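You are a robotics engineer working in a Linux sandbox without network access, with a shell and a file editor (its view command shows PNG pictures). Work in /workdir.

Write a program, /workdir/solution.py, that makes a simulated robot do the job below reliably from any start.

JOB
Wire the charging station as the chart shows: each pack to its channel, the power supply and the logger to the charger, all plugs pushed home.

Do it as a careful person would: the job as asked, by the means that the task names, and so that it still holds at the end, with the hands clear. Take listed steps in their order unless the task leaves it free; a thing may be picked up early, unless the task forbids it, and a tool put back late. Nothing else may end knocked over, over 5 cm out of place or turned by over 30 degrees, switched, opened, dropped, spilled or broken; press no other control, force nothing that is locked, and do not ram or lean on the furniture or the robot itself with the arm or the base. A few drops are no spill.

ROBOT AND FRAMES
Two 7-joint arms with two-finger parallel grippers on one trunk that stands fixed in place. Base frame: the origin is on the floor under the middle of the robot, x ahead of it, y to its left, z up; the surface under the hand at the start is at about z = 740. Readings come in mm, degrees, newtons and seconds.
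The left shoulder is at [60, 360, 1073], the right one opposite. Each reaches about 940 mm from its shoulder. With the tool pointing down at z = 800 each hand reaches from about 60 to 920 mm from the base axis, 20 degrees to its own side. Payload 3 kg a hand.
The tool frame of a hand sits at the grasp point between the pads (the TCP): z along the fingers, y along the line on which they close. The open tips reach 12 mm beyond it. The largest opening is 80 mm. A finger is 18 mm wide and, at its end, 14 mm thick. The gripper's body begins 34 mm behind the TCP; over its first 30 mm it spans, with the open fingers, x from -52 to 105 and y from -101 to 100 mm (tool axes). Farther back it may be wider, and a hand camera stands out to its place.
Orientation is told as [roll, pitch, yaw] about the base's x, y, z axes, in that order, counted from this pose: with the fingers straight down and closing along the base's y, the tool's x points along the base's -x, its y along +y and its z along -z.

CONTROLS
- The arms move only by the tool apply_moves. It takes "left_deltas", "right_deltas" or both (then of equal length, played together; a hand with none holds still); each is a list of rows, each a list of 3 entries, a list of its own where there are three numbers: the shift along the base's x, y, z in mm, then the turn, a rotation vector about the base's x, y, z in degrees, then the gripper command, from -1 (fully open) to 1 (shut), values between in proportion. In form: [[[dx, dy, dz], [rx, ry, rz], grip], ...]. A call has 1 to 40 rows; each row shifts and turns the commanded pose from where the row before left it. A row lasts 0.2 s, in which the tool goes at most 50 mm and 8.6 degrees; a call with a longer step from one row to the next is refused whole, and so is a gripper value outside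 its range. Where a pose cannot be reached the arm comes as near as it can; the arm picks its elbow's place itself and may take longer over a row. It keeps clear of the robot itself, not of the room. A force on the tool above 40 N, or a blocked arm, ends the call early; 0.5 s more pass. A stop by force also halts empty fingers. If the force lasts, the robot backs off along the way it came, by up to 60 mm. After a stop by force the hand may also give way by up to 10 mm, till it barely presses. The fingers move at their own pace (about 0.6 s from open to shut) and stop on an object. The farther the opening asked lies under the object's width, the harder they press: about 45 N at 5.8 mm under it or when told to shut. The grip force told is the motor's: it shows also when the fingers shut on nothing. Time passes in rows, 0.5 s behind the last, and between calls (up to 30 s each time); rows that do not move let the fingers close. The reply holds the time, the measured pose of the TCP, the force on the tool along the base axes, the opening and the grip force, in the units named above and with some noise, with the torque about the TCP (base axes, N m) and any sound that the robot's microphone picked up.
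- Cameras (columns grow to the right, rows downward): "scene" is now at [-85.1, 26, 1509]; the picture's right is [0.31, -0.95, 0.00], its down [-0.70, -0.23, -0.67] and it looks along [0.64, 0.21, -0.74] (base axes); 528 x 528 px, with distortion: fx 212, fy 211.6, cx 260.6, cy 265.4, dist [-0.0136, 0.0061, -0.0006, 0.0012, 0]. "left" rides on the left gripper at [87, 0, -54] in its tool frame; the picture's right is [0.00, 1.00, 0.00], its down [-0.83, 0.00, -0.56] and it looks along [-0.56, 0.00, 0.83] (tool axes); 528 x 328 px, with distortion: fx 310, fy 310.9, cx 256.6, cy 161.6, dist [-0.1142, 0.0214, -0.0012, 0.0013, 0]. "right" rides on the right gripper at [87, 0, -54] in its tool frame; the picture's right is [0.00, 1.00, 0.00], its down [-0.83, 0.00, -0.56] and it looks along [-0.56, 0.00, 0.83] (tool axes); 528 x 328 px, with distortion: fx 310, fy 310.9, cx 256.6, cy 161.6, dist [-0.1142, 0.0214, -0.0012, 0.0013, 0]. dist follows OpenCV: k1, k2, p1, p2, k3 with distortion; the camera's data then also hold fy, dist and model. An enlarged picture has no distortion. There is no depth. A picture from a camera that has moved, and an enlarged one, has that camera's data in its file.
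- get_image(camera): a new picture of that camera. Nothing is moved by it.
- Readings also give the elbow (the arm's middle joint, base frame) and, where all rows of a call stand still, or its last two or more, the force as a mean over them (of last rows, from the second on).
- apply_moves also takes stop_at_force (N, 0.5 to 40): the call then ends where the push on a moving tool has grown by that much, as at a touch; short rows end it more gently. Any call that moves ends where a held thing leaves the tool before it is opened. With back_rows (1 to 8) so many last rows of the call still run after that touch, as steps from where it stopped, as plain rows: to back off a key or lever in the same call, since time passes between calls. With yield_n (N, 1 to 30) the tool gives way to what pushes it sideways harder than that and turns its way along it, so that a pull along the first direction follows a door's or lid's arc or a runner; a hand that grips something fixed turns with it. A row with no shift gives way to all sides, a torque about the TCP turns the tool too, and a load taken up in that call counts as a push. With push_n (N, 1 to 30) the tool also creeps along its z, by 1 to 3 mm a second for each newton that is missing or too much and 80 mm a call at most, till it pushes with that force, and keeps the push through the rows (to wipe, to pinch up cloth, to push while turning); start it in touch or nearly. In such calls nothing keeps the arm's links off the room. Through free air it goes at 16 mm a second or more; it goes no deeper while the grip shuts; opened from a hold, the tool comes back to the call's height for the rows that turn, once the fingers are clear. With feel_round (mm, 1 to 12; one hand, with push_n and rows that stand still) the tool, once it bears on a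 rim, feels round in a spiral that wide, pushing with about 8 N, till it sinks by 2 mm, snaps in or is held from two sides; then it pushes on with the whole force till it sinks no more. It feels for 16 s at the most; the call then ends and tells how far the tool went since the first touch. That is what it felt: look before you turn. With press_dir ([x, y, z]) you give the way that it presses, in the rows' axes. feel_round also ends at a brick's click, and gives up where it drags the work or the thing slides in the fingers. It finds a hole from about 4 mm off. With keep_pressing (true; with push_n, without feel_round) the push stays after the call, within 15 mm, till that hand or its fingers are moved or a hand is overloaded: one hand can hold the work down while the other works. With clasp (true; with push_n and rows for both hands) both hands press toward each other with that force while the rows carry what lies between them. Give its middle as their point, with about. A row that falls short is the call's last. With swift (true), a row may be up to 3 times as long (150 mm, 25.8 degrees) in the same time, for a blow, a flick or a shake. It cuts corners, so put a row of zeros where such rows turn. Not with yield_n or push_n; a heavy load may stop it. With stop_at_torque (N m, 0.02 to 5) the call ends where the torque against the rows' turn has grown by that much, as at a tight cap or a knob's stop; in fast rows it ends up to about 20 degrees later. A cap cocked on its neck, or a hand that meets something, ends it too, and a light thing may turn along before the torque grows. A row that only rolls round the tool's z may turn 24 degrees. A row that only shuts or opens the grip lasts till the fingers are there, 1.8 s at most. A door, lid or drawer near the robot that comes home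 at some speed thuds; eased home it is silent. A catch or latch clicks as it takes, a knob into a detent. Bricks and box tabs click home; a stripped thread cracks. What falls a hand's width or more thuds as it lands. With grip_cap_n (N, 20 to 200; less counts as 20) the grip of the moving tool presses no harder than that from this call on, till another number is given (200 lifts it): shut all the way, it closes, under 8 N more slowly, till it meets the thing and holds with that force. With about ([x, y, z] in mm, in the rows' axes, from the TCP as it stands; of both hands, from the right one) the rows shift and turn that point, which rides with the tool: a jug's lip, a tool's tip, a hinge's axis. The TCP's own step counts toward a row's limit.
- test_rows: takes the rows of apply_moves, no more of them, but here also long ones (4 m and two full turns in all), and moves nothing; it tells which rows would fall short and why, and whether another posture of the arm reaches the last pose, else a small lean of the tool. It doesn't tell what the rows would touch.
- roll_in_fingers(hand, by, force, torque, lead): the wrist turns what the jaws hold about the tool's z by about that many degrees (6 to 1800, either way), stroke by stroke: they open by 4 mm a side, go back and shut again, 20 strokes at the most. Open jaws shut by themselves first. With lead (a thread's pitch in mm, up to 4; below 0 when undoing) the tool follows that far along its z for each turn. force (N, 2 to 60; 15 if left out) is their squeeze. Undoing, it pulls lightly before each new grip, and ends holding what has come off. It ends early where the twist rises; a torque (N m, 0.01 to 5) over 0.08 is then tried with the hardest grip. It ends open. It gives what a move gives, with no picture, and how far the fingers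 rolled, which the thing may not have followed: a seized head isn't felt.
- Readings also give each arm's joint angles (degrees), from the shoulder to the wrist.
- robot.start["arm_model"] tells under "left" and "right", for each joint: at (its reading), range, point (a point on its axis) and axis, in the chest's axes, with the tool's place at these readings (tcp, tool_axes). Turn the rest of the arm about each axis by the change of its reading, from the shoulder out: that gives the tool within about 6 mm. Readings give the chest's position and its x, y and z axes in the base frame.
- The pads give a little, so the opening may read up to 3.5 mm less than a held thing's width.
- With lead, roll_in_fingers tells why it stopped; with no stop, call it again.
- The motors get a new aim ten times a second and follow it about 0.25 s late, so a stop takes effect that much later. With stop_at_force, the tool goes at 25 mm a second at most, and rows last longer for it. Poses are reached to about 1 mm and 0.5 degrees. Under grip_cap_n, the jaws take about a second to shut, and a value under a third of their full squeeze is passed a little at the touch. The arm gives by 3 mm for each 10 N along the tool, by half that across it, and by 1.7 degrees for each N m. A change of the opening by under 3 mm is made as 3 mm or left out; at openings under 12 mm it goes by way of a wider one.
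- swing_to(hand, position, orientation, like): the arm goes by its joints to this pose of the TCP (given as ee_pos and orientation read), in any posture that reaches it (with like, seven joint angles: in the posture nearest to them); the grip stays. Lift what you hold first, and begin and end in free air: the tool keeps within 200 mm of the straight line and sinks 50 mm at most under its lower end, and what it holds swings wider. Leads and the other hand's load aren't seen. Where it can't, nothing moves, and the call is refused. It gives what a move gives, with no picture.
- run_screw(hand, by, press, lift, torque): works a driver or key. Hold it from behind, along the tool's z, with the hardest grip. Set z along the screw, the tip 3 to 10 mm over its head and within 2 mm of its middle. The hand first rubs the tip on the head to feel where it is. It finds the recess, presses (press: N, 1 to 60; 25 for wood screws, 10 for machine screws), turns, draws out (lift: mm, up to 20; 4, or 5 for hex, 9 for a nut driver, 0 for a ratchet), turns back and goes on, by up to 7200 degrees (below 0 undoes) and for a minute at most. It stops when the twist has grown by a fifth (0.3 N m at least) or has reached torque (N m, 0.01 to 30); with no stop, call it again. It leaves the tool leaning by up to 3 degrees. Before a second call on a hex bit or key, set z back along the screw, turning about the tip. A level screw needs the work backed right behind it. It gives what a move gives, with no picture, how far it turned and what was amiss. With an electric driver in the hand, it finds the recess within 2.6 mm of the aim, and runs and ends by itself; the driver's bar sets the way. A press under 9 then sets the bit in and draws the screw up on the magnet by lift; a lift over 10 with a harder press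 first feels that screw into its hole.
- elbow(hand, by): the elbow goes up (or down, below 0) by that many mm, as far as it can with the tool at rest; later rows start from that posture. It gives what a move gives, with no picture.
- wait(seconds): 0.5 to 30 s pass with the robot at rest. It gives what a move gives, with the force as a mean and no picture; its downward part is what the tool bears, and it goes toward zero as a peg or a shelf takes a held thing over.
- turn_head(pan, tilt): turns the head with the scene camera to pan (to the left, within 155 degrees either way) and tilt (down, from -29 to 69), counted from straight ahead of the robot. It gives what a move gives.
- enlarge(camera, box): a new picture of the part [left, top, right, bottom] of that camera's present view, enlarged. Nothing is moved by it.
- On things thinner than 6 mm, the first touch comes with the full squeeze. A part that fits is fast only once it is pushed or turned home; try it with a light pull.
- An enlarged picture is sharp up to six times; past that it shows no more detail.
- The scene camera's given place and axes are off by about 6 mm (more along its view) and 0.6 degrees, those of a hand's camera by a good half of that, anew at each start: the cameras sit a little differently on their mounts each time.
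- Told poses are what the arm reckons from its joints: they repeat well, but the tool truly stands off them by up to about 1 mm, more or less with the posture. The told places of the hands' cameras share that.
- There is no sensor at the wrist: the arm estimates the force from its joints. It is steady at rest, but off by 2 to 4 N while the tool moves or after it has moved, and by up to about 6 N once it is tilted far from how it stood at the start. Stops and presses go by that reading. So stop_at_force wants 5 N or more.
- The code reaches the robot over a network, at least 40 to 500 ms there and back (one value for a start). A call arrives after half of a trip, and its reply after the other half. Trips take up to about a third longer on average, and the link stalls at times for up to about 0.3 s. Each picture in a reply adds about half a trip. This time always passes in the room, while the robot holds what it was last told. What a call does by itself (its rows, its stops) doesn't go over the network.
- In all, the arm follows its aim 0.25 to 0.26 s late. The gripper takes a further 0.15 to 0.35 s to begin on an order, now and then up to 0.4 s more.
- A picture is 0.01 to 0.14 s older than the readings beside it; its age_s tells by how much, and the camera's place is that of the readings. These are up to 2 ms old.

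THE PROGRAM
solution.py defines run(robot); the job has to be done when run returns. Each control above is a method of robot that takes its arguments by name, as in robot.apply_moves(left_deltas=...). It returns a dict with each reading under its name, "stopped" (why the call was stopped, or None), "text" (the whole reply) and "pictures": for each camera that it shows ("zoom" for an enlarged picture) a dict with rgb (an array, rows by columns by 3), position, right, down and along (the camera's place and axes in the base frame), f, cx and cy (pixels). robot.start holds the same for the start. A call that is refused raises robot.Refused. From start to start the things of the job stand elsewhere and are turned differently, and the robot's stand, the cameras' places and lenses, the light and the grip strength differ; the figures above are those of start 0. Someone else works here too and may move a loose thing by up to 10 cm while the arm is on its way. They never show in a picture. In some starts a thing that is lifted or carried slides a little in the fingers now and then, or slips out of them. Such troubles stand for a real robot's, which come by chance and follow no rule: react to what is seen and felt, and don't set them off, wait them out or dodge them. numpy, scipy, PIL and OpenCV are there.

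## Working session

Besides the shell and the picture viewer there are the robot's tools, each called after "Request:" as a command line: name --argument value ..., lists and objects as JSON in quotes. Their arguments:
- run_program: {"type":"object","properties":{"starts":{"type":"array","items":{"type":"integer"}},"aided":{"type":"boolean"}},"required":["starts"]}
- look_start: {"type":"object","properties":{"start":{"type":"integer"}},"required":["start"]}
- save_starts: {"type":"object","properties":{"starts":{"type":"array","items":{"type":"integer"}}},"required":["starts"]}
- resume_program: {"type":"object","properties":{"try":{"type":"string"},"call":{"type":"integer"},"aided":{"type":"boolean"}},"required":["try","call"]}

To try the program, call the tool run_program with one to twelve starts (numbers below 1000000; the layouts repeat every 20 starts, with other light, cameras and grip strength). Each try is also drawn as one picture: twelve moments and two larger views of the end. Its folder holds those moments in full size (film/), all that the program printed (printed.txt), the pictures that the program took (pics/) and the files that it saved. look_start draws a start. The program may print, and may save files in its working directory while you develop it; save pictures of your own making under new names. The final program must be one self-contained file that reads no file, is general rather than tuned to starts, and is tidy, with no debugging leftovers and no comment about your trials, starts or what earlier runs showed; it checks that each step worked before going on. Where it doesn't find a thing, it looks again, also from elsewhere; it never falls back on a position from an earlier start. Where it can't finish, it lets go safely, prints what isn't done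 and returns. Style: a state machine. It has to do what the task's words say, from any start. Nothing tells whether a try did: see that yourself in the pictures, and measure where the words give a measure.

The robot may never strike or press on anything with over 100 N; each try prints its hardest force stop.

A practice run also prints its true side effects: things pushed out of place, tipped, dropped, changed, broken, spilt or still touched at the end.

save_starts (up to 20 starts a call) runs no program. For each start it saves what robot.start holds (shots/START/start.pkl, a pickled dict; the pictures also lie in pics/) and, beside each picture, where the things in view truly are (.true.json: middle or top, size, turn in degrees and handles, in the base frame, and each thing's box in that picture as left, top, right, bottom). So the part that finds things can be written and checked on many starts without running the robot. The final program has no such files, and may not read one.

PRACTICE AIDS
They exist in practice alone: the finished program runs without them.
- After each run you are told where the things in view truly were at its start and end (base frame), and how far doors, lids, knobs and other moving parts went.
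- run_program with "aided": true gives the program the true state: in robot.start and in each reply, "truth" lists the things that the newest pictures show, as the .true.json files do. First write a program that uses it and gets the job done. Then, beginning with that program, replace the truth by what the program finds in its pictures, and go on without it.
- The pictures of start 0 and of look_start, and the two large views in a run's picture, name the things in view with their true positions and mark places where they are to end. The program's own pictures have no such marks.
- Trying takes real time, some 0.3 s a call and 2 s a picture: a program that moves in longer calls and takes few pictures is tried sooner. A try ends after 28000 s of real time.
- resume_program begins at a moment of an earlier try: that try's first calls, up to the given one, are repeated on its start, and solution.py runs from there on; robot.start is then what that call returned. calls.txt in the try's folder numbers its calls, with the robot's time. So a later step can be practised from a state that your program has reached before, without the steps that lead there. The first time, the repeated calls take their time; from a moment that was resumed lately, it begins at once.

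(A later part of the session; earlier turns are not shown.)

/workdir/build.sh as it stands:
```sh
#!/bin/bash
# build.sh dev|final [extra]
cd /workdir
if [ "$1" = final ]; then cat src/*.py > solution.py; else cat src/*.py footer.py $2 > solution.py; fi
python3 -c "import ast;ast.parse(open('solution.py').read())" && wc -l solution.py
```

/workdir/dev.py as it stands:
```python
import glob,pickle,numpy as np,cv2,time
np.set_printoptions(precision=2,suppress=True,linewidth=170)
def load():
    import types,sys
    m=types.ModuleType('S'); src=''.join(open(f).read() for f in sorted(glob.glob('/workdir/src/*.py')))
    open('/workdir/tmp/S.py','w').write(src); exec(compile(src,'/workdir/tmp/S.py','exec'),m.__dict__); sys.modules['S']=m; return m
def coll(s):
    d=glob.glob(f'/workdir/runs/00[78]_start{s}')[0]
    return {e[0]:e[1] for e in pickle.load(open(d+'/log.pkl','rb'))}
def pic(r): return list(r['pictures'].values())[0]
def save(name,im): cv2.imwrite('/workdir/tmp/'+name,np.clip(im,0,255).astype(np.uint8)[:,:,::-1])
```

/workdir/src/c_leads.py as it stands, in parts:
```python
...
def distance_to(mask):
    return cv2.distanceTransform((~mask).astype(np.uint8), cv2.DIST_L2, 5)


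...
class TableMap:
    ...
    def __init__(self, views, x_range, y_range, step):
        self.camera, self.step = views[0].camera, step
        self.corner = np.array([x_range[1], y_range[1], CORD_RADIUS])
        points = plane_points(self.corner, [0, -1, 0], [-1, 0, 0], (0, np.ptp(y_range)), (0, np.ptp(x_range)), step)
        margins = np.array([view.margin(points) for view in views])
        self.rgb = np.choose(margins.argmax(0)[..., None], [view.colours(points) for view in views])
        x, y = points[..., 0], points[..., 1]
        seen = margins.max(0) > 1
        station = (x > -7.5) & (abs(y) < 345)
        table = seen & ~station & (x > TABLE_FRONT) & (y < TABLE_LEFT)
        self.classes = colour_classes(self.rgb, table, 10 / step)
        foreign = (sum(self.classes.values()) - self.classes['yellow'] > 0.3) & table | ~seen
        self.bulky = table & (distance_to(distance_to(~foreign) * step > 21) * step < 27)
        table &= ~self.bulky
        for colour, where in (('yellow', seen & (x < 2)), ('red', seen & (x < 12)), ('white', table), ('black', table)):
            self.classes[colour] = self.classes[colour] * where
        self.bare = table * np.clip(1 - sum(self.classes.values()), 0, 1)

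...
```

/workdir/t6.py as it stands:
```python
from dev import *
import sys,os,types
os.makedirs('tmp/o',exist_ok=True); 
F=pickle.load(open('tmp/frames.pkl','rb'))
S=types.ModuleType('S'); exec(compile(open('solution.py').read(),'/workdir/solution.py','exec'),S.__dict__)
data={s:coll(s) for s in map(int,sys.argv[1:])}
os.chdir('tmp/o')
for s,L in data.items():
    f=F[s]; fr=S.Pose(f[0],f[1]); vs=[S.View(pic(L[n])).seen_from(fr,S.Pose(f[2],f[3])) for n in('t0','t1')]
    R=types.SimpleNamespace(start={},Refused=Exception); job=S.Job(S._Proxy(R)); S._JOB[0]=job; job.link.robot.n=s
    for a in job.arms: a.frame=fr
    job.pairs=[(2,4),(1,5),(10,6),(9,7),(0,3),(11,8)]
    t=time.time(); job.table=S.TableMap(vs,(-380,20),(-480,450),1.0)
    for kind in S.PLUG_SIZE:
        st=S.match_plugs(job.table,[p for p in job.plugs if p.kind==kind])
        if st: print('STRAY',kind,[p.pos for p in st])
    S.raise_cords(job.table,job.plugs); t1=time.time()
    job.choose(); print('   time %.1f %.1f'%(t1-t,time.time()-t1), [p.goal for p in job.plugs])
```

```bash
cd /workdir && python3 - <<'E'
s=open('src/c_leads.py').read()
s=s.replace("foreign = (sum(self.classes.values()) - self.classes['yellow'] > 0.3) & table | ~seen","foreign = np.where(table, sum(self.classes.values()) - self.classes['yellow'] > 0.3, ~station)")
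s=s.replace("self.bulky = table & (distance_to(distance_to(~foreign) * step > 21) * step < 27)","self.bulky = table & foreign & (distance_to(distance_to(~foreign) * step > 21) * step < 27)")
open('src/c_leads.py','w').write(s)
E
./build.sh dev; wc -l src/*; python3 t6.py 28 34 35 | grep -v "^CHOOSE"
```

```text
1501 solution.py
  187 src/a_geometry.py
  128 src/b_station.py
  258 src/c_leads.py
  152 src/d_model.py
  204 src/e_plan.py
  114 src/f_robot.py
  368 src/g_job.py
 1411 total
    0a:(-98,208,-5) 0b:(-103,160,-5) 1a:(-135,252,0) 1b:(-134,300,0) 2a:(-53,-184,21) 2b:(-77,-140,17) 3a:(-79,-257,-7) 3b:(-77,-284,2) 4a:(-59,98,7) 4b:(-53,50,7) 5a:(-122,-11,-13) 5b:(-134,-57,-13)
    -> 2b yellow PLUG_IN goal 7 left cost 0.0 [ -84.4 -142.6   14.9] yaw 17 tilt 15 open 29 
   time 2.3 0.1 [2, 4, 1, 5, 9, 7, 10, 6, 3, 0, 11, 8]
    0a:(-58,301,-26) 0b:(-38,344,-26) 1a:(-52,-149,-12) 1b:(-58,-197,-12) 2a:(-36,231,-3) 2b:(-40,183,-3) 3a:(-144,-302,8) 3b:(-151,-254,9) 4a:(-49,93,-12) 4b:(-59,47,-12) 5a:(-110,-47,24) 5b:(-87,-90,29)
    -> 5b white PLUG_IN goal 8 left cost 0.0 [-94.1 -93.8  14.9] yaw 29 tilt 15 open 29 
   time 2.2 0.1 [1, 5, 7, 9, 2, 4, 6, 10, 3, 0, 11, 8]
    0a:(-109,127,32) 0b:(-125,168,32) 1a:(-109,-142,-18) 1b:(-124,-187,-18) 2a:(-94,307,18)! 2b:(-79,262,19)! 3a:(-44,-310,23) 3b:(-64,-266,23) 4a:(-59,81,-22) 4b:(-78,37,-21) 5a:(-99,-74,2) 5b:(-100,-26,2)
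    -> 3b yellow PLUG_IN goal 10 left cost 0.0 [ -70.9 -268.9   14.9] yaw 23 tilt 15 open 29 
   time 2.2 0.1 [4, 2, 7, 9, 5, 1, 6, 10, 3, 0, 8, 11]
```

Request:
run_program --starts '[20,22,25,30]' --aided true

```text
start 20: the program ran to its end; ended at 3284 s after 1262 calls; force stops 1, the hardest at 40 N; side effects: none; picture: runs/009_start20/film.png
truly, at the start (base frame, mm): black power lead middle [603.0, 141.0, 743.0]; black power plug middle [709.0, 198.0, 746.0], turned -67.0 degrees; black power plug middle [728.0, 154.0, 746.0], turned -67.0 degrees; red charging lead middle [580.0, 466.0, 743.0]; yellow charging plug middle [687.0, 526.0, 746.0], turned -72.0 degrees; yellow charging plug middle [702.0, 480.0, 746.0], turned -72.0 degrees; red charging lead middle [608.0, 318.0, 743.0]; yellow charging plug middle [690.0, 409.0, 746.0], turned -53.0 degrees; yellow charging plug middle [719.0, 370.0, 746.0], turned -53.0 degrees; red charging lead middle [532.0, 33.0, 743.0]; yellow charging plug middle [655.0, 35.0, 746.0], turned -99.0 degrees; yellow charging plug middle [646.0, -12.0, 746.0], turned -98.0 degrees; red charging lead middle [600.0, -63.0, 743.0]; yellow charging plug middle [719.0, -34.0, 746.0], turned -88.0 degrees; yellow charging plug middle [721.0, -82.0, 746.0], turned -88.0 degrees; white data lead middle [569.0, 63.0, 744.0]
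truly, at the end (base frame, mm): black power lead middle [530.0, 292.0, 746.0]; black power plug middle [742.0, 275.0, 772.0], turned -90.0 degrees; black power plug middle [385.0, 292.0, 652.0], turned 36.0 degrees; red charging lead middle [646.0, 299.0, 761.0]; yellow charging plug middle [741.0, 195.0, 772.0], turned -90.0 degrees; yellow charging plug middle [741.0, 400.0, 772.0], turned -90.0 degrees; red charging lead middle [626.0, 290.0, 758.0]; yellow charging plug middle [741.0, 340.0, 772.0], turned -90.0 degrees; yellow charging plug middle [741.0, 235.0, 772.0], turned -90.0 degrees; red charging lead middle [552.0, 37.0, 744.0]; yellow charging plug middle [680.0, 6.0, 747.0], turned -107.0 degrees; yellow charging plug middle [647.0, -13.0, 746.0], turned -95.0 degrees; red charging lead middle [631.0, 30.0, 758.0]; yellow charging plug middle [741.0, 115.0, 772.0], turned -90.0 degrees; yellow charging plug middle [741.0, 10.0, 772.0], turned -90.0 degrees; white data lead middle [652.0, -3.0, 760.0]
 26} stopped in row 9 (left hand): the force on the tool changed by as much as was asked; the c ['stops so far: 1, the hardest at 40 N', "stopped in row 9 (left hand): the force on the tool changed by as much as was asked; the commanded pose now lies on the row's line, as far along as the tool got"]
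RELEASE @c1248
   c1249 t3248.0 l n2 [-19.1 -99.7  41. ] y0 p-14.9 w 26.0 F [-0.5, 0.0, 1.4]   ['stops so far: 1, the hardest at 40 N']
   c1250 t3252.0 l n17 [-291.2  394.2  289.9] y0 p-0.1 w 26.0 F [1.2, -1.8, -1.0]   ['stops so far: 1, the hardest at 40 N']
SURVEY @c1250
   c1251 t3255.8 r n12 [-221.4 -131.4  299.3] y-0 p10.1 w 26.0 F [-1.5, 0.5, 0.3]   ['stops so far: 1, the hardest at 40 N']
   c1253 t3259.2 r n13 [-309.6 -595.4  290.9] y0 p-0.2 w 26.0 F [-0.2, 0.6, -0.7]   ['stops so far: 1, the hardest at 40 N']
CHOOSE @c1253
    0a:S2 0b:S4 1a:S9 1b:S7 2a:(-27,-436,14)! 2b:(-69,-170,-17)! 3a:S5 3b:S1 4a:S3! 4b:UNSEEN! 5a:S8? 5b:S11?
    -> 5a white PRESS goal 8 left cost 0.0 [ -17.5 -100.    41. ] yaw 0 tilt 15 open 26 
APPROACH @c1253
   c1254 t3265.8 l n16 [ -17.3 -100.3   76.6] y0 p-14.7 w 26.0 F [0.5, -1.2, -0.2]   ['stops so far: 1, the hardest at 40 N']
PRESS @c1254
   c1255 t3268.2 l n9 [ -20.  -100.5   40.9] y-0 p-15.0 w 26.0 F [0.4, -1.3, 0.8] {'stop_at_force': 8}  ['stops so far: 1, the hardest at 40 N']
   c1256 t3269.7 l n2 [ -20.2 -100.    40.7] y-0 p-15.0 w 16.0 F [-1.0, 1.4, 0.1]   ['stops so far: 1, the hardest at 40 N']
   c1257 t3271.9 l n17 [ -20.1 -100.    40.8] y-0 p-14.8 w 16.0 F [-3.0, 0.6, 0.3] {'stop_at_force': 26} stopped in row 8 (left hand): the force on the tool changed by as much as was asked; the c ['stops so far: 1, the hardest at 40 N', "stopped in row 8 (left hand): the force on the tool changed by as much as was asked; the commanded pose now lies on the row's line, as far along as the tool got"]
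RELEASE @c1257
   c1258 t3273.1 l n2 [-19.3 -99.6  40.8] y-0 p-15.2 w 26.0 F [0.0, 0.6, -0.1]   ['stops so far: 1, the hardest at 40 N']
   c1259 t3277.1 l n17 [-291.5  394.3  289.4] y0 p0.1 w 26.0 F [0.7, -0.6, 1.2]   ['stops so far: 1, the hardest at 40 N']
SURVEY @c1259
   c1260 t3280.1 r n12 [-220.5 -129.8  299.3] y-0 p10.2 w 26.0 F [-2.2, -0.6, 0.3]   ['stops so far: 1, the hardest at 40 N']
   c1262 t3284.1 r n13 [-309.  -594.3  291.1] y0 p-0.2 w 26.0 F [-0.4, 0.3, -1.6]   ['stops so far: 1, the hardest at 40 N']
FINISH @c1262
Not done: no plug is home in the power supply, channel 3, LOG, the outer right pack, the logger

start 22: the program ran to its end; ended at 666 s after 339 calls; force stops 0; side effects: none; picture: runs/009_start22/film.png
truly, at the start (base frame, mm): black power lead middle [470.0, 127.0, 743.0]; black power plug middle [573.0, 195.0, 746.0], turned -68.0 degrees; black power plug middle [591.0, 150.0, 746.0], turned -68.0 degrees; red charging lead middle [483.0, 373.0, 743.0]; yellow charging plug middle [604.0, 396.0, 746.0], turned -91.0 degrees; yellow charging plug middle [603.0, 348.0, 746.0], turned -91.0 degrees; red charging lead middle [521.0, 250.0, 743.0]; yellow charging plug middle [630.0, 306.0, 746.0], turned -74.0 degrees; yellow charging plug middle [644.0, 260.0, 746.0], turned -74.0 degrees; red charging lead middle [452.0, -8.0, 745.0]; yellow charging plug middle [578.0, -3.0, 746.0], turned -98.0 degrees; yellow charging plug middle [565.0, -51.0, 746.0], turned -95.0 degrees; red charging lead middle [508.0, -152.0, 743.0]; yellow charging plug middle [630.0, -133.0, 746.0], turned -92.0 degrees; yellow charging plug middle [628.0, -181.0, 746.0], turned -92.0 degrees; white data lead middle [531.0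, -16.0, 743.0]
truly, at the end (base frame, mm): black power lead middle [470.0, 167.0, 743.0]; black power plug middle [589.0, 205.0, 746.0], turned -88.0 degrees; black power plug middle [592.0, 150.0, 746.0], turned -78.0 degrees; red charging lead middle [597.0, 248.0, 760.0]; yellow charging plug middle [691.0, 145.0, 772.0], turned -90.0 degrees; red charging lead middle [573.0, 230.0, 757.0]; yellow charging plug middle [691.0, 185.0, 773.0], turned -90.0 degrees; red charging lead middle [490.0, -49.0, 745.0]; yellow charging plug middle [605.0, 12.0, 746.0], turned -64.0 degrees; yellow charging plug middle [601.0, -35.0, 747.0], turned -77.0 degrees; red charging lead middle [591.0, -10.0, 765.0]; yellow charging plug middle [691.0, -100.0, 772.0], turned -90.0 degrees; yellow charging plug middle [691.0, 105.0, 772.0], turned -89.0 degrees; white data lead middle [590.0, -54.0, 756.0]; white data plug middle [691.0, 25.0, 772.0], turned -90.0 degrees; white data plug middle [692.0, -169.0, 772.0], turned -90.0 degrees
truly, parts that move: teal mailer left front ear turns from 90 (shut) to 0 (open) degrees: -0 at the start, -0 to -0 on the way, -0 at the end
.    79.3] 2 shift [-1.5  0. ] -1 q 0.77
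APPROACH: the black plug is not where it was
RECOVER @c318
   c319 t627.3 l n12 [-239.2  445.9  290.4] y0 p-0.0 w 15.0 F [-1.0, -0.4, -0.8]   
SURVEY @c319
CHOOSE @c321
    0a:S5 0b:S1 1a:S4 1b:S2 2a:S10 2b:S6 3a:(-97,-160,15) 3b:(-94,-115,22) 4a:(-110,79,3) 4b:(-107,25,12) 5a:S8 5b:S11
    -> 4a black PULL goal 3 left cost 37.3 [-228.    73.9   12.4] yaw 10 tilt 0 open 15 [-264.8   99.8   12.4]
APPROACH @c321
   c322 t633.4 l n12 [-228.7   72.9   76.1] y10 p-0.1 w 15.0 F [-0.6, 0.4, -1.0]   
    near black [-114.7   78.6] 1 shift [-5.  -0.8] -2 q 0.47
APPROACH: the black plug is not where it was
RECOVER @c323
   c324 t637.3 l n12 [-238.   444.9  289.6] y0 p0.3 w 15.0 F [-1.6, 0.6, -0.8]   
SURVEY @c324
CHOOSE @c326
    0a:S5 0b:S1 1a:S4 1b:S2 2a:S10 2b:S6 3a:(-97,-160,15) 3b:(-94,-115,22) 4a:(-110,79,3) 4b:(-107,25,12) 5a:S8 5b:S11
    -> 4a black PULL goal 3 left cost 39.6 [-223.    74.8   12.4] yaw 9 tilt 0 open 15 [-259.8  100.6   12.4]
APPROACH @c326
   c327 t643.0 l n12 [-223.5   74.7   75.7] y9 p-0.2 w 15.0 F [-1.6, 0.6, -0.8]   
    near black [-116.    78.8] 2 shift [-6.2 -0.5] -1 q 0.46
APPROACH: the black plug is not where it was
RECOVER @c328
   c329 t646.2 l n12 [-240.3  445.2  290.3] y-0 p-0.1 w 15.0 F [-1.2, -1.1, -0.8]   
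SURVEY @c329
CHOOSE @c331
    0a:S5 0b:S1 1a:S4 1b:S2 2a:S10 2b:S6 3a:(-97,-160,15) 3b:(-94,-115,22) 4a:(-109,79,3) 4b:(-107,25,12) 5a:S8 5b:S11
    -> 4a black PULL goal 3 left cost 42.2 [-228.5   73.7   12.4] yaw 10 tilt 0 open 15 [-265.3   99.5   12.4]
APPROACH @c331
   c332 t652.3 l n12 [-227.9   72.9   76.4] y10 p0.2 w 15.0 F [-2.0, 1.3, -1.4]   
    near black [-117.7   77.8] 1 shift [-8.2 -1.5] -2 q 0.41
APPROACH: the black plug is not where it was
RECOVER @c333
   c334 t655.5 l n12 [-240.1  445.3  289.7] y-0 p-0.2 w 15.0 F [-1.9, 0.0, -1.2]   
SURVEY @c334
CHOOSE @c336
    0a:S5 0b:S1 1a:S4 1b:S2 2a:S10 2b:S6 3a:(-97,-160,15) 3b:(-94,-115,22) 4a:(-109,79,3) 4b:(-107,25,12) 5a:S8 5b:S11
    -> 4a black PULL goal 3 left cost 44.8 [-228.1   73.6   12.4] yaw 10 tilt 0 open 15 [-265.    99.4   12.4]
APPROACH @c336
   c337 t662.5 l n12 [-227.8   73.6   75.6] y10 p0.1 w 15.0 F [-1.8, 1.2, -0.6]   
    near black [-117.2   78.3] 1 shift [-7.8 -1. ] -2 q 0.36
APPROACH: the black plug is not where it was
FINISH @c338
   c339 t665.7 l n12 [-239.9  445.1  290.6] y0 p-0.2 w 15.0 F [-0.7, -0.3, -1.5]   
Not done: no plug is home in the power supply, DC IN, channel 4, the inner right pack

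start 25: the program ran to its end; ended at 2946 s after 1148 calls; force stops 0; side effects: none; picture: runs/009_start25/film.png
truly, at the start (base frame, mm): black power lead middle [366.0, 95.0, 743.0]; black power plug middle [486.0, 126.0, 746.0], turned -89.0 degrees; black power plug middle [487.0, 81.0, 746.0], turned -88.0 degrees; red charging lead middle [364.0, 317.0, 743.0]; yellow charging plug middle [458.0, 397.0, 746.0], turned -61.0 degrees; yellow charging plug middle [481.0, 355.0, 746.0], turned -61.0 degrees; red charging lead middle [458.0, 200.0, 743.0]; yellow charging plug middle [560.0, 268.0, 746.0], turned -67.0 degrees; yellow charging plug middle [578.0, 224.0, 746.0], turned -67.0 degrees; red charging lead middle [358.0, -22.0, 743.0]; yellow charging plug middle [481.0, -25.0, 746.0], turned -102.0 degrees; yellow charging plug middle [471.0, -71.0, 746.0], turned -102.0 degrees; red charging lead middle [455.0, -119.0, 743.0]; yellow charging plug middle [577.0, -132.0, 746.0], turned -107.0 degrees; yellow charging plug middle [562.0, -178.0, 746.0], turned -107.0 degrees; white data lead middle [449.0, 76.0, 743.0]
truly, at the end (base frame, mm): black power lead middle [366.0, 99.0, 743.0]; black power plug middle [486.0, 126.0, 746.0], turned -90.0 degrees; black power plug middle [487.0, 81.0, 746.0], turned -87.0 degrees; red charging lead middle [364.0, 317.0, 743.0]; yellow charging plug middle [458.0, 397.0, 746.0], turned -61.0 degrees; yellow charging plug middle [481.0, 355.0, 746.0], turned -61.0 degrees; red charging lead middle [458.0, 200.0, 743.0]; yellow charging plug middle [560.0, 268.0, 746.0], turned -67.0 degrees; yellow charging plug middle [578.0, 224.0, 746.0], turned -67.0 degrees; red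 charging lead middle [358.0, -22.0, 743.0]; yellow charging plug middle [481.0, -25.0, 746.0], turned -102.0 degrees; yellow charging plug middle [471.0, -71.0, 746.0], turned -102.0 degrees; red charging lead middle [455.0, -119.0, 743.0]; yellow charging plug middle [577.0, -132.0, 746.0], turned -107.0 degrees; yellow charging plug middle [562.0, -178.0, 746.0], turned -107.0 degrees; white data lead middle [464.0, 53.0, 750.0]
-19,99,22) 0b:(-38,143,22) 1a:(-116,231,29) 1b:(-139,274,29) 2a:(-36,-304,-18) 2b:(-21,-258,-17) 3a:(-116,-150,-12) 3b:(-126,-197,-12) 4a:(-112,1,0) 4b:(-111,-44,4) 5a:(-21,-39,-1) 5b:S8?
    -> 5b white PRESS goal 8 left cost 0.0 [ -17.5 -100.    41. ] yaw 0 tilt 15 open 26 
APPROACH @c1132
   c1133 t2912.2 l n16 [-18.1 -99.7  76.3] y-0 p-14.9 w 26.0 F [-0.2, 1.3, -0.4]   
PRESS @c1133
   c1134 t2914.8 l n9 [-19.1 -99.8  41.3] y-0 p-15.2 w 26.0 F [1.1, -2.8, 1.7] {'stop_at_force': 8}  
   c1135 t2916.4 l n2 [-20.  -99.7  41.4] y-0 p-15.2 w 16.0 F [0.3, -2.8, 2.1]   
   c1136 t2919.1 l n17 [ -19.8 -100.    41.6] y0 p-14.6 w 16.0 F [0.0, -2.4, 2.5] {'stop_at_force': 26} stopped in row 9 (left hand): the force on the tool changed by as much as was asked; the c ["stopped in row 9 (left hand): the force on the tool changed by as much as was asked; the commanded pose now lies on the row's line, as far along as the tool got"]
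RELEASE @c1136
   c1137 t2920.5 l n2 [-19.9 -99.   41.7] y0 p-15.1 w 26.0 F [0.1, -2.6, 1.8]   
   c1138 t2924.7 l n17 [-138.2  444.3  290. ] y0 p0.1 w 26.0 F [0.8, -2.7, 0.3]   
SURVEY @c1138
CHOOSE @c1140
    0a:(-20,99,22) 0b:(-39,143,22) 1a:(-116,231,29) 1b:(-140,274,30) 2a:(-36,-304,-18) 2b:(-21,-258,-17) 3a:(-116,-150,-12) 3b:(-127,-197,-12) 4a:(-112,1,0) 4b:(-111,-44,4) 5a:(-21,-39,-1) 5b:S8?
    -> 5b white PRESS goal 8 left cost 0.0 [ -17.5 -100.    41. ] yaw 0 tilt 15 open 26 
APPROACH @c1140
   c1141 t2932.4 l n16 [ -18.6 -101.    75.8] y-0 p-15.1 w 26.0 F [-0.1, -0.1, 2.1]   
PRESS @c1141
   c1142 t2934.8 l n8 [-20.1 -99.6  41.2] y-0 p-15.1 w 26.0 F [0.9, -1.4, 1.9] {'stop_at_force': 8}  
   c1143 t2936.4 l n2 [-20.1 -99.6  41.3] y-0 p-15.1 w 16.1 F [0.1, -2.4, 2.5]   
   c1144 t2939.1 l n17 [ -19.9 -100.    41.5] y0 p-14.6 w 16.0 F [-0.3, -2.0, 2.8] {'stop_at_force': 26} stopped in row 9 (left hand): the force on the tool changed by as much as was asked; the c ["stopped in row 9 (left hand): the force on the tool changed by as much as was asked; the commanded pose now lies on the row's line, as far along as the tool got"]
RELEASE @c1144
   c1145 t2940.7 l n2 [ -19.3 -100.2   41.5] y0 p-15.1 w 26.0 F [-0.2, -1.4, 1.9]   
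   c1146 t2944.9 l n17 [-140.   444.8  289.9] y-0 p0.2 w 26.0 F [0.0, -1.9, -0.2]   
SURVEY @c1146
FINISH @c1148
Not done: no plug is home in the power supply, the outer left pack, the inner left pack, DC IN, channel 1, channel 2, channel 3, channel 4, LOG, the inner right pack, the outer right pack, the logger

start 30: the program ran to its end; ended at 1222 s after 596 calls; force stops 0; side effects: none; picture: runs/009_start30/film.png
truly, at the start (base frame, mm): black power lead middle [490.0, 165.0, 744.0]; black power plug middle [619.0, 167.0, 746.0], turned -99.0 degrees; black power plug middle [599.0, 115.0, 746.0], turned -101.0 degrees; red charging lead middle [485.0, 336.0, 743.0]; yellow charging plug middle [586.0, 405.0, 746.0], turned -67.0 degrees; yellow charging plug middle [605.0, 361.0, 746.0], turned -67.0 degrees; red charging lead middle [554.0, 327.0, 746.0]; yellow charging plug middle [665.0, 370.0, 746.0], turned -79.0 degrees; yellow charging plug middle [674.0, 323.0, 746.0], turned -79.0 degrees; red charging lead middle [444.0, 39.0, 743.0]; yellow charging plug middle [564.0, 62.0, 746.0], turned -90.0 degrees; yellow charging plug middle [564.0, 14.0, 746.0], turned -90.0 degrees; red charging lead middle [555.0, -50.0, 743.0]; yellow charging plug middle [670.0, -6.0, 746.0], turned -80.0 degrees; yellow charging plug middle [678.0, -53.0, 746.0], turned -80.0 degrees; white data lead middle [568.0, 186.0, 743.0]
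truly, at the end (base frame, mm): black power lead middle [620.0, 266.0, 772.0]; black power plug middle [692.0, 225.0, 772.0], turned 90.0 degrees; black power plug middle [692.0, 420.0, 772.0], turned 90.0 degrees; red charging lead middle [596.0, 251.0, 761.0]; yellow charging plug middle [691.0, 145.0, 772.0], turned -90.0 degrees; yellow charging plug middle [691.0, 350.0, 772.0], turned -90.0 degrees; red charging lead middle [577.0, 226.0, 757.0]; yellow charging plug middle [691.0, 290.0, 772.0], turned -90.0 degrees; yellow charging plug middle [691.0, 185.0, 772.0], turned -90.0 degrees; red charging lead middle [573.0, 12.0, 759.0]; yellow charging plug middle [690.0, 65.0, 773.0], turned -90.0 degrees; yellow charging plug middle [691.0, -40.0, 773.0], turned -90.0 degrees; red charging lead middle [610.0, 3.0, 772.0]; yellow charging plug middle [690.0, 105.0, 773.0], turned -91.0 degrees; yellow charging plug middle [691.0, -100.0, 772.0], turned -90.0 degrees; white data lead middle [644.0, 73.0, 757.0]
CHOOSE @c572
    0a:S10 0b:S6 1a:S5 1b:S1 2a:S7 2b:S9 3a:S4 3b:S2 4a:S0 4b:S3 5a:UNSEEN! 5b:(-35,-215,-58)!
SURVEY @c572
CHOOSE @c574
    0a:S10 0b:S6 1a:S5 1b:S1 2a:S7 2b:S9 3a:S4 3b:S2 4a:S0 4b:S3 5a:UNSEEN! 5b:(-35,-215,-58)!
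SURVEY @c574
   c575 t1177.4 l n9 [-220.1  129.2  300.2] y0 p10.1 w 26.1 F [0.9, 0.7, 0.9]   
   c577 t1180.2 l n10 [-239.7  445.5  290.7] y0 p-0.1 w 26.1 F [1.7, -0.9, 0.9]   
CHOOSE @c577
    0a:S10 0b:S6 1a:S5 1b:S1 2a:S7 2b:S9 3a:S4 3b:S2 4a:S0! 4b:S3! 5a:UNSEEN! 5b:(-35,-218,-57)!
SURVEY @c577
   c578 t1184.9 r n11 [-219.7 -130.   300.3] y-0 p10.0 w 26.1 F [0.2, 0.8, -2.6]   
   c580 t1187.9 r n12 [-259.1 -545.6  290.8] y0 p-0.0 w 26.1 F [0.7, 1.0, -2.1]   
CHOOSE @c580
    0a:S10 0b:S6 1a:S5 1b:S1 2a:S7 2b:S9 3a:S4 3b:S2 4a:S0 4b:S3 5a:(-174,-436,-8)! 5b:(-36,-215,-58)!
    -> 5a white PLUG_IN goal 11 right cost 20.6 [-182.3 -437.6   14.9] yaw 0 tilt 15 open 37 
APPROACH @c580
   c581 t1193.3 r n8 [-182.2 -437.2   76.1] y-0 p-15.0 w 37.1 F [0.5, 2.0, -2.8]   
    near white [-191.  -436.5] -53 shift [-17.   -0.2] -45 q 0.80
APPROACH: the white plug is not where it was
RECOVER @c582
   c583 t1195.8 r n8 [-260.6 -544.2  291.2] y0 p-0.0 w 37.1 F [-0.2, 0.6, -0.8]   
SURVEY @c583
CHOOSE @c585
    0a:S10 0b:S6 1a:S5 1b:S1 2a:S7 2b:S9 3a:S4 3b:S2 4a:S0 4b:S3 5a:UNSEEN! 5b:(-35,-215,-58)!
SURVEY @c585
CHOOSE @c587
    0a:S10 0b:S6 1a:S5 1b:S1 2a:S7 2b:S9 3a:S4 3b:S2 4a:S0 4b:S3 5a:UNSEEN! 5b:(-35,-215,-58)!
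SURVEY @c587
   c588 t1203.1 l n9 [-219.9  130.9  300.1] y-0 p10.0 w 26.1 F [1.6, 0.8, 0.9]   
   c590 t1206.7 l n10 [-239.3  443.7  290.5] y-0 p-0.2 w 26.1 F [0.7, 0.3, 0.0]   
CHOOSE @c590
    0a:S10 0b:S6 1a:S5 1b:S1 2a:S7 2b:S9 3a:S4 3b:S2 4a:S0 4b:S3 5a:UNSEEN! 5b:(-35,-218,-58)!
SURVEY @c590
   c591 t1211.5 r n11 [-219.2 -130.   299.9] y-0 p10.0 w 37.1 F [-0.5, 1.0, -2.2]   
   c593 t1214.5 r n12 [-259.1 -545.2  291.2] y-0 p0.1 w 37.1 F [-0.7, 0.2, -3.8]   
CHOOSE @c593
    0a:S10 0b:S6 1a:S5 1b:S1 2a:S7 2b:S9 3a:S4 3b:S2 4a:S0 4b:S3 5a:(-175,-436,-9)! 5b:(-36,-215,-58)!
    -> 5a white SHIFT goal 11 right cost 21.1 [-174.  -436.4   13.7] yaw -9 tilt 5 open 27 [-179.  -330.    13.7]
APPROACH @c593
   c594 t1219.7 r n8 [-173.6 -435.8   75.6] y-9 p-5.2 w 26.9 F [-0.7, 1.2, -1.6]   
    near white [-182.8 -434.8] 15 shift [-7.8  1.5] 24 q 0.79
APPROACH: the white plug is not where it was
FINISH @c595
   c596 t1222.0 r n8 [-260.  -544.4  291.1] y-0 p-0.0 w 26.9 F [0.7, 1.6, -3.5]   
Not done: no plug is home in LOG, the logger
```

```bash
cd /workdir; ls; wc -l src/*.py footer.py; cat build.sh; cat src/a_geometry.py src/b_station.py
```

```text
ba0.py
ba1.py
build.sh
dev.py
dump.py
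exp_head.py
footer.py
geo.py
m1.py
m2.py
pics
runs
shots
solution.py
src
start0
t1.py
t2.py
t3.py
t4.py
t5.py
t6.py
tmp
tools_m.py
  187 src/a_geometry.py
  128 src/b_station.py
  258 src/c_leads.py
  152 src/d_model.py
  204 src/e_plan.py
  114 src/f_robot.py
  368 src/g_job.py
   90 footer.py
 1501 total
#!/bin/bash
# build.sh dev|final [extra]
cd /workdir
if [ "$1" = final ]; then cat src/*.py > solution.py; else cat src/*.py footer.py $2 > solution.py; fi
python3 -c "import ast;ast.parse(open('solution.py').read())" && wc -l solution.py
"""Wire the charging station as its chart shows.

All planning is done in the station's frame: the origin lies on the table under
the middle of the row of sockets, x runs into the sockets, y to the left, z up.
Lengths are in mm, angles in degrees.
"""
import copy
import enum
import itertools

import cv2
import numpy as np
from scipy import ndimage
from scipy.optimize import least_squares
from scipy.spatial.transform import Rotation

# --------------------------------------------------------------------------
# Shapes of the equipment
# --------------------------------------------------------------------------
TABLE_Z = 740.0
SOCKET_Z = 32.0
SOCKET_Y = np.array([295, 225, 165, 100, 60, 20, -20, -60, -100, -165, -225, -295.0])
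SOCKET_KIND = ['black', 'yellow', 'yellow', 'black', 'yellow', 'yellow',
               'yellow', 'yellow', 'white', 'yellow', 'yellow', 'white']
SOCKET_NAMES = ['the power supply', 'the outer left pack', 'the inner left pack', 'DC IN', 'channel 1', 'channel 2',
                'channel 3', 'channel 4', 'LOG', 'the inner right pack', 'the outer right pack', 'the logger']
SUPPLY, DC_IN, LOG, LOGGER = 0, 3, 8, 11
PACKS = (1, 2, 9, 10)
CHANNELS = (4, 5, 6, 7)
PACK_HUES = {'orange': 22, 'green': 125, 'blue': 215, 'purple': 272}
HOLE = {'yellow': (15.0, 7.9), 'white': (13.4, 5.7), 'black': (6.6, 6.6)}
# Blocks of the station: front x, middle y, half width, top z.
STATION_BLOCKS = ([(-6, 0, 331, 8), (0, 0, 124, 76)]
                  + [(0, SOCKET_Y[k], 22, 55) for k in PACKS]
                  + [(0, SOCKET_Y[k], 27, 64) for k in (SUPPLY, LOGGER)])
TABLE_FRONT, TABLE_LEFT = -335.0, 398.0
# Along a plug from its middle: rear of the body, shoulder, tip; then its width.
PLUG_SIZE = {'yellow': (-17.0, 9.0, 17.0, 17.0), 'white': (-17.5, 8.5, 17.5, 17.0), 'black': (-18.0, 8.0, 18.0, 12.0)}
LEAST_OUTLINE = {'yellow': 25, 'white': 15, 'black': 5}
PLUG_HEIGHT, RELIEF = 12.0, 7.0
CORD_COLOUR = {'yellow': 'red', 'white': 'white', 'black': 'black'}
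CORD_RADIUS, CORD_LENGTH = 2.0, 403.0
CHART_CORNERS = ((180, 330, 100), (180, -330, 330))

# A hand's frame sits at its grasp point: x ahead, y along the closing line, z up the fingers.
PAD_CORNER = (-9.0, 9.1, -9.45)
FINGER_TIP = 12.0
SHOULDER = {'left': np.array([60, 360, 1073.0]), 'right': np.array([60, -360, 1073.0])}
PARKING = {'left': (460, 570, 1030), 'right': (440, -420, 1030)}
TILT = 15.0
CARRY_Z = 62.0


# --------------------------------------------------------------------------
# Geometry
# --------------------------------------------------------------------------
def turn(yaw=0.0, pitch=0.0, roll=0.0):
    """Rotation by roll about x, then pitch about y, then yaw about z."""
    a, b, c = np.radians([yaw, pitch, roll])
    ca, sa, cb, sb, cc, sc = np.cos(a), np.sin(a), np.cos(b), np.sin(b), np.cos(c), np.sin(c)
    return np.array([[ca * cb, ca * sb * sc - sa * cc, ca * sb * cc + sa * sc],
                     [sa * cb, sa * sb * sc + ca * cc, sa * sb * cc - ca * sc],
                     [-sb, cb * sc, cb * cc]])


def wrap(angle):
    return (angle + 180) % 360 - 180


def norm(v):
    return np.linalg.norm(v, axis=-1)


def grid(*axes):
    return np.array(list(itertools.product(*axes)), float)


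def ramp(x, zero, one):
    return np.clip((x - zero) / (one - zero), 0, 1)


class Pose:
    """Place and axes of one frame in another."""

    def __init__(self, pos, axes):
        self.pos, self.axes = np.array(pos, float), axes

    def __call__(self, points):
        return np.asarray(points, float) @ self.axes.T + self.pos

    def __matmul__(self, other):
        return Pose(self(other.pos), self.axes @ other.axes)

    def inverse(self):
        return Pose(-self.pos @ self.axes, self.axes.T)

    def shifted(self, shift):
        return Pose(self.pos + shift, self.axes)

    @property
    def yaw(self):
        return np.degrees(np.arctan2(self.axes[1, 0], self.axes[0, 0]))

    @property
    def pitch(self):
        return -np.degrees(np.arcsin(np.clip(self.axes[2, 0], -1, 1)))


def small_pose(x):
    return Pose(x[:3], Rotation.from_rotvec(np.radians(x[3:6])).as_matrix())


def level_pose(x):
    return Pose(x[:3], turn(x[3]))


def socket_place(k):
    return np.array([0.0, SOCKET_Y[k], SOCKET_Z])


def seated_pose(k):
    return Pose(socket_place(k) - [PLUG_SIZE[SOCKET_KIND[k]][1], 0, 0], np.eye(3))


def sample(image, uv):
    """Values of an image at pixel places; 0 outside it."""
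    uv = np.asarray(uv)
    return ndimage.map_coordinates(image, [uv[..., 1], uv[..., 0]], order=1, cval=0.0)


class View:
    """A picture with the pose and lens of its camera."""

    def __init__(self, picture):
        self.rgb = picture['rgb']
        u, _, vt = np.linalg.svd(np.array([picture[k] for k in ('right', 'down', 'along')], float).T)
        self.camera = Pose(picture['position'], u @ vt)
        self.f = np.array([picture['f'], picture.get('fy', picture['f'])], float)
        self.centre = np.array([picture['cx'], picture['cy']], float)
        self.dist = picture.get('dist', [0.0] * 5)

    def seen_from(self, frame, mount=None):
        """The same view told in another frame, with a correction of the camera's mount."""
        view = copy.copy(self)
        view.camera = frame.inverse() @ (self.camera @ mount if mount else self.camera)
        return view

    def project(self, points):
        c = (np.asarray(points, float) - self.camera.pos) @ self.camera.axes
        depth = np.maximum(c[..., 2], 1e-3)
        x, y = np.clip(c[..., 0] / depth, -3, 3), np.clip(c[..., 1] / depth, -3, 3)
        k1, k2, p1, p2, k3 = self.dist
        r = x * x + y * y
        gain = 1 + r * (k1 + r * (k2 + r * k3))
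        return self.centre + self.f * np.stack([x * gain + 2 * p1 * x * y + p2 * (r + 2 * x * x),
                                                y * gain + p1 * (r + 2 * y * y) + 2 * p2 * x * y], -1)

    def margin(self, points):
        """Pixels from the picture's border, below 0 outside it."""
        uv = self.project(points)
        return np.minimum(uv, np.array(self.rgb.shape[1::-1]) - 1 - uv).min(-1)

    def colours(self, points):
        uv = self.project(points).astype(np.float32)
        return cv2.remap(self.rgb, uv[..., 0], uv[..., 1], cv2.INTER_CUBIC).astype(np.float32)

    def box(self, points):
        uv = self.project(points)
        size = self.rgb.shape[1::-1]
        return [int(x) for x in (*np.clip(uv.min(0), 0, size), *np.clip(uv.max(0) + 1, 0, size))]

    def box_round(self, point, radius):
        half = radius * self.f[0] / ((point - self.camera.pos) @ self.camera.axes[:, 2])
        uv, size = self.project(point), self.rgb.shape[1::-1]
        return [int(x) for x in (*np.clip(uv - half, 0, size), *np.clip(uv + half, 0, size))]


def plane_points(origin, across, down, across_range, down_range, step):
    a, b = np.meshgrid(np.arange(*across_range, step), np.arange(*down_range, step))
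    return np.asarray(origin, float) + a[..., None] * np.array(across) + b[..., None] * np.array(down)


def sub_pixel(profile, i):
    a, b, c = profile[i - 1:i + 2]
    return i + 0.5 * (a - c) / min(a - 2 * b + c, -1e-9)


# --------------------------------------------------------------------------
# Seeing the station and its chart
# --------------------------------------------------------------------------
def pack_colours(rgb):
    """How much each pixel has of each pack colour."""
    hsv = cv2.cvtColor((np.asarray(rgb, np.float32) + 4) / 259, cv2.COLOR_RGB2HSV)
    strong = ramp(hsv[..., 1], 0.3, 0.55)
    return [strong * ramp(abs(wrap(hsv[..., 0] - hue)), *((19, 11) if name == 'orange' else (36, 22)))
            for name, hue in PACK_HUES.items()]


def pack_scores(view, places):
    """Match of each pack's front with each colour, for station places (x, y, yaw)."""
    face = grid([0], [-16, 0, 16], [-14, 13])
    spots = np.vstack([face, grid([0], [-15, 15], [0]), grid([0], [-4, 0, 4], [0]), grid([-8], [-14, 0, 14], [-31])])
    weights = np.r_[[1 / 8] * 8, [-0.4 / 3] * 6]
    local = spots + np.array([socket_place(k) for k in PACKS])[:, None]
    cos, sin = (f(np.radians(places[:, 2]))[:, None, None] for f in (np.cos, np.sin))
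    uv = view.project(np.stack([places[:, 0, None, None] + cos * local[..., 0] - sin * local[..., 1],
                                places[:, 1, None, None] + sin * local[..., 0] + cos * local[..., 1],
                                TABLE_Z + local[..., 2] + 0 * cos], -1))
    return np.stack([sample(colour, uv) @ weights for colour in pack_colours(view.rgb)], -1)


def search_station(view, places, steps):
    """Best of the given station places, refined; with the score of each pack and colour."""
    for step in (*steps, None):
        scores = np.concatenate([pack_scores(view, part) for part in np.array_split(places, len(places) // 8000 + 1)])
        total = np.max([scores[:, range(4), order].sum(1) for order in itertools.permutations(range(4))], 0)
        best = total.argmax()
        if step is None:
            x, y, yaw = places[best]
            return level_pose([x, y, TABLE_Z, yaw]), scores[best]
        places = places[best] + grid(*[np.arange(-4, 5)] * 3) * step


def find_socket(view, k, reach):
    """Pixel place of a socket's middle, sought within reach of where it should be."""
    width, height = HOLE[SOCKET_KIND[k]]
    place = socket_place(k)
    blur = max(0.35, 0.9 * norm(place - view.camera.pos) / view.f[0])
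    step = blur / 2.5
    half = np.array([width, height]) / 2 + 0.3 + 3 * blur
    n = (half / step).astype(int)
    a, b = np.meshgrid(*(np.arange(-m, m + 1) * step for m in n))
    outside = np.hypot(a, b) - width / 2 if width == height else np.maximum(abs(a) - width / 2, abs(b) - height / 2)
    rim, hole = (np.exp(-((outside - at) / blur) ** 2) for at in (blur - 0.05, -blur - 0.35))
    points = plane_points(place, [0, 1, 0], [0, 0, 1], *((-h - reach, h + reach) for h in half), step)
    if view.margin(points[::len(points) - 1, ::points.shape[1] - 1]).min() < 0:
        return None
    match = cv2.matchTemplate(np.log(view.colours(points).max(2) + 8) + np.log(view.colours(points).min(2) + 8),
                              (rim / rim.sum() - hole / hole.sum()).astype(np.float32), cv2.TM_CCORR)
    j, i = np.unravel_index(match.argmax(), match.shape)
    if match[j, i] < 0.7 or not (0 < i < match.shape[1] - 1 and 0 < j < match.shape[0] - 1):
        return None
    return view.project(points[n[1], n[0]] + step * np.array([0, sub_pixel(match[j], i), sub_pixel(match[:, i], j)]))


def find_pad(view, side, opening):
    """The rear outer corner of a finger's pad: its point in the hand's frame and its pixel, or None."""
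    corner = np.array([PAD_CORNER[0], side * (opening / 2 + PAD_CORNER[1]), PAD_CORNER[2]])
    points = plane_points(corner, [0, side, 0], [0, 0, -1], (-14, 11), (-17, 10), 0.1)
    grey = cv2.GaussianBlur(np.maximum(view.colours(points), 0).mean(2), (0, 0), 2)
    pattern = np.zeros((100, 70), np.float32)
    pattern[:80, :50], pattern[:80, 50:], pattern[80:, :50] = -1 / 4000, 0.5 / 1600, 0.5 / 1000
    match = cv2.matchTemplate(np.log(grey + 5), pattern, cv2.TM_CCORR)
    j, i = np.add(np.unravel_index(match.argmax(), match.shape), (80, 50))
    edges = (np.diff(grey[j - 80:j - 20, i - 15:i + 15].mean(0)), np.diff(grey[j - 15:j + 15, i - 50:i - 10].mean(1)))
    if match.max() < 0.8 or any(edge.argmax() in (0, len(edge) - 1) for edge in edges):
        return None
    across, down = (0.1 * (sub_pixel(edge, edge.argmax()) - 14.5) for edge in edges)
    return corner, view.project(points[j, i] + [0, side * across, -down])


def fit_station(views, frame, spread, pads=(), reaches=(8, 3)):
    """Fit the station's frame and the camera's mount to the sockets (and finger pads) in view.

    spread: how far the mount may be off (mm, degrees). pads: (view, hand pose, point, pixel).
    Returns the frame, the mount and the sightings (view, socket, pixel) that agree with them.
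    """
    def misses(x, sightings):
        station, mount = level_pose(x[6:]), small_pose(x)
        marks = [(view.seen_from(station, mount), socket_place(k), uv) for view, k, uv in sightings]
        marks += [(view.seen_from(hand, mount), point, uv) for view, hand, point, uv in pads]
        return np.array([(view.project(point) - uv) * norm(point - view.camera.pos) / view.f
                         for view, point, uv in marks]).reshape(-1, 2)

    def residuals(x, sightings):
        return np.r_[misses(x, sightings).ravel() / noise, x[:3] / spread[0], x[3:6] / spread[1], (x[8] - TABLE_Z) / 3]

    noise = 0.07 * spread[0]
    x = np.r_[np.zeros(6), frame.pos, frame.yaw]
    for reach in reaches:
        sightings = [(view, k, find_socket(view.seen_from(level_pose(x[6:]), small_pose(x)), k, reach))
                     for view in views for k in range(len(SOCKET_Y))]
        sightings = [s for s in sightings if s[2] is not None]
        x = least_squares(residuals, x, loss='soft_l1', args=(sightings,)).x
        x = least_squares(residuals, x, loss='cauchy', args=(sightings,)).x
    agree = [s for s, miss in zip(sightings, norm(misses(x, sightings))) if miss < 5 * noise]
    return level_pose(x[6:]), small_pose(x), agree


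def read_chart(view):
    """Pack colours in the order of the channels that their drawn wires run to, or None."""
    (x, left, low), (_, right, high) = CHART_CORNERS
    rgb = view.colours(plane_points([x, left, high], [0, -1, 0], [0, 0, -1], (0, left - right), (0, high - low), 1.0))
    rgb = np.maximum(rgb, 0)
    paper = np.median(rgb[rgb.min(2) > np.percentile(rgb.min(2), 75)], 0)
    rgb = np.minimum(rgb / paper, 1.3) * 190
    legs = {}
    for name, colour in zip(PACK_HUES, pack_colours(rgb)):
        mask = ((colour > 0.2) & (rgb.max(2) - rgb.min(2) > 35)).astype(np.uint8)
        parts, count = ndimage.label(cv2.dilate(mask, np.ones((7, 11), np.uint8)))
        if count == 0:
            return None
        drawing = (parts == 1 + np.argmax(ndimage.sum(mask, parts, range(1, count + 1)))) & (mask > 0)
        heights = drawing.sum(0)
        columns = np.nonzero(heights > 14)[0]
        if len(columns) < 10:
            return None
        far = columns[abs(columns - np.median(columns)) > 35]
        if len(far) == 0 or np.ptp(far) > 14:
            return None
        legs[name] = np.median(far)
    gaps = np.diff(sorted(legs.values()))
    return sorted(legs, key=legs.get) if gaps.min() > 0.6 * gaps.max() else None
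```

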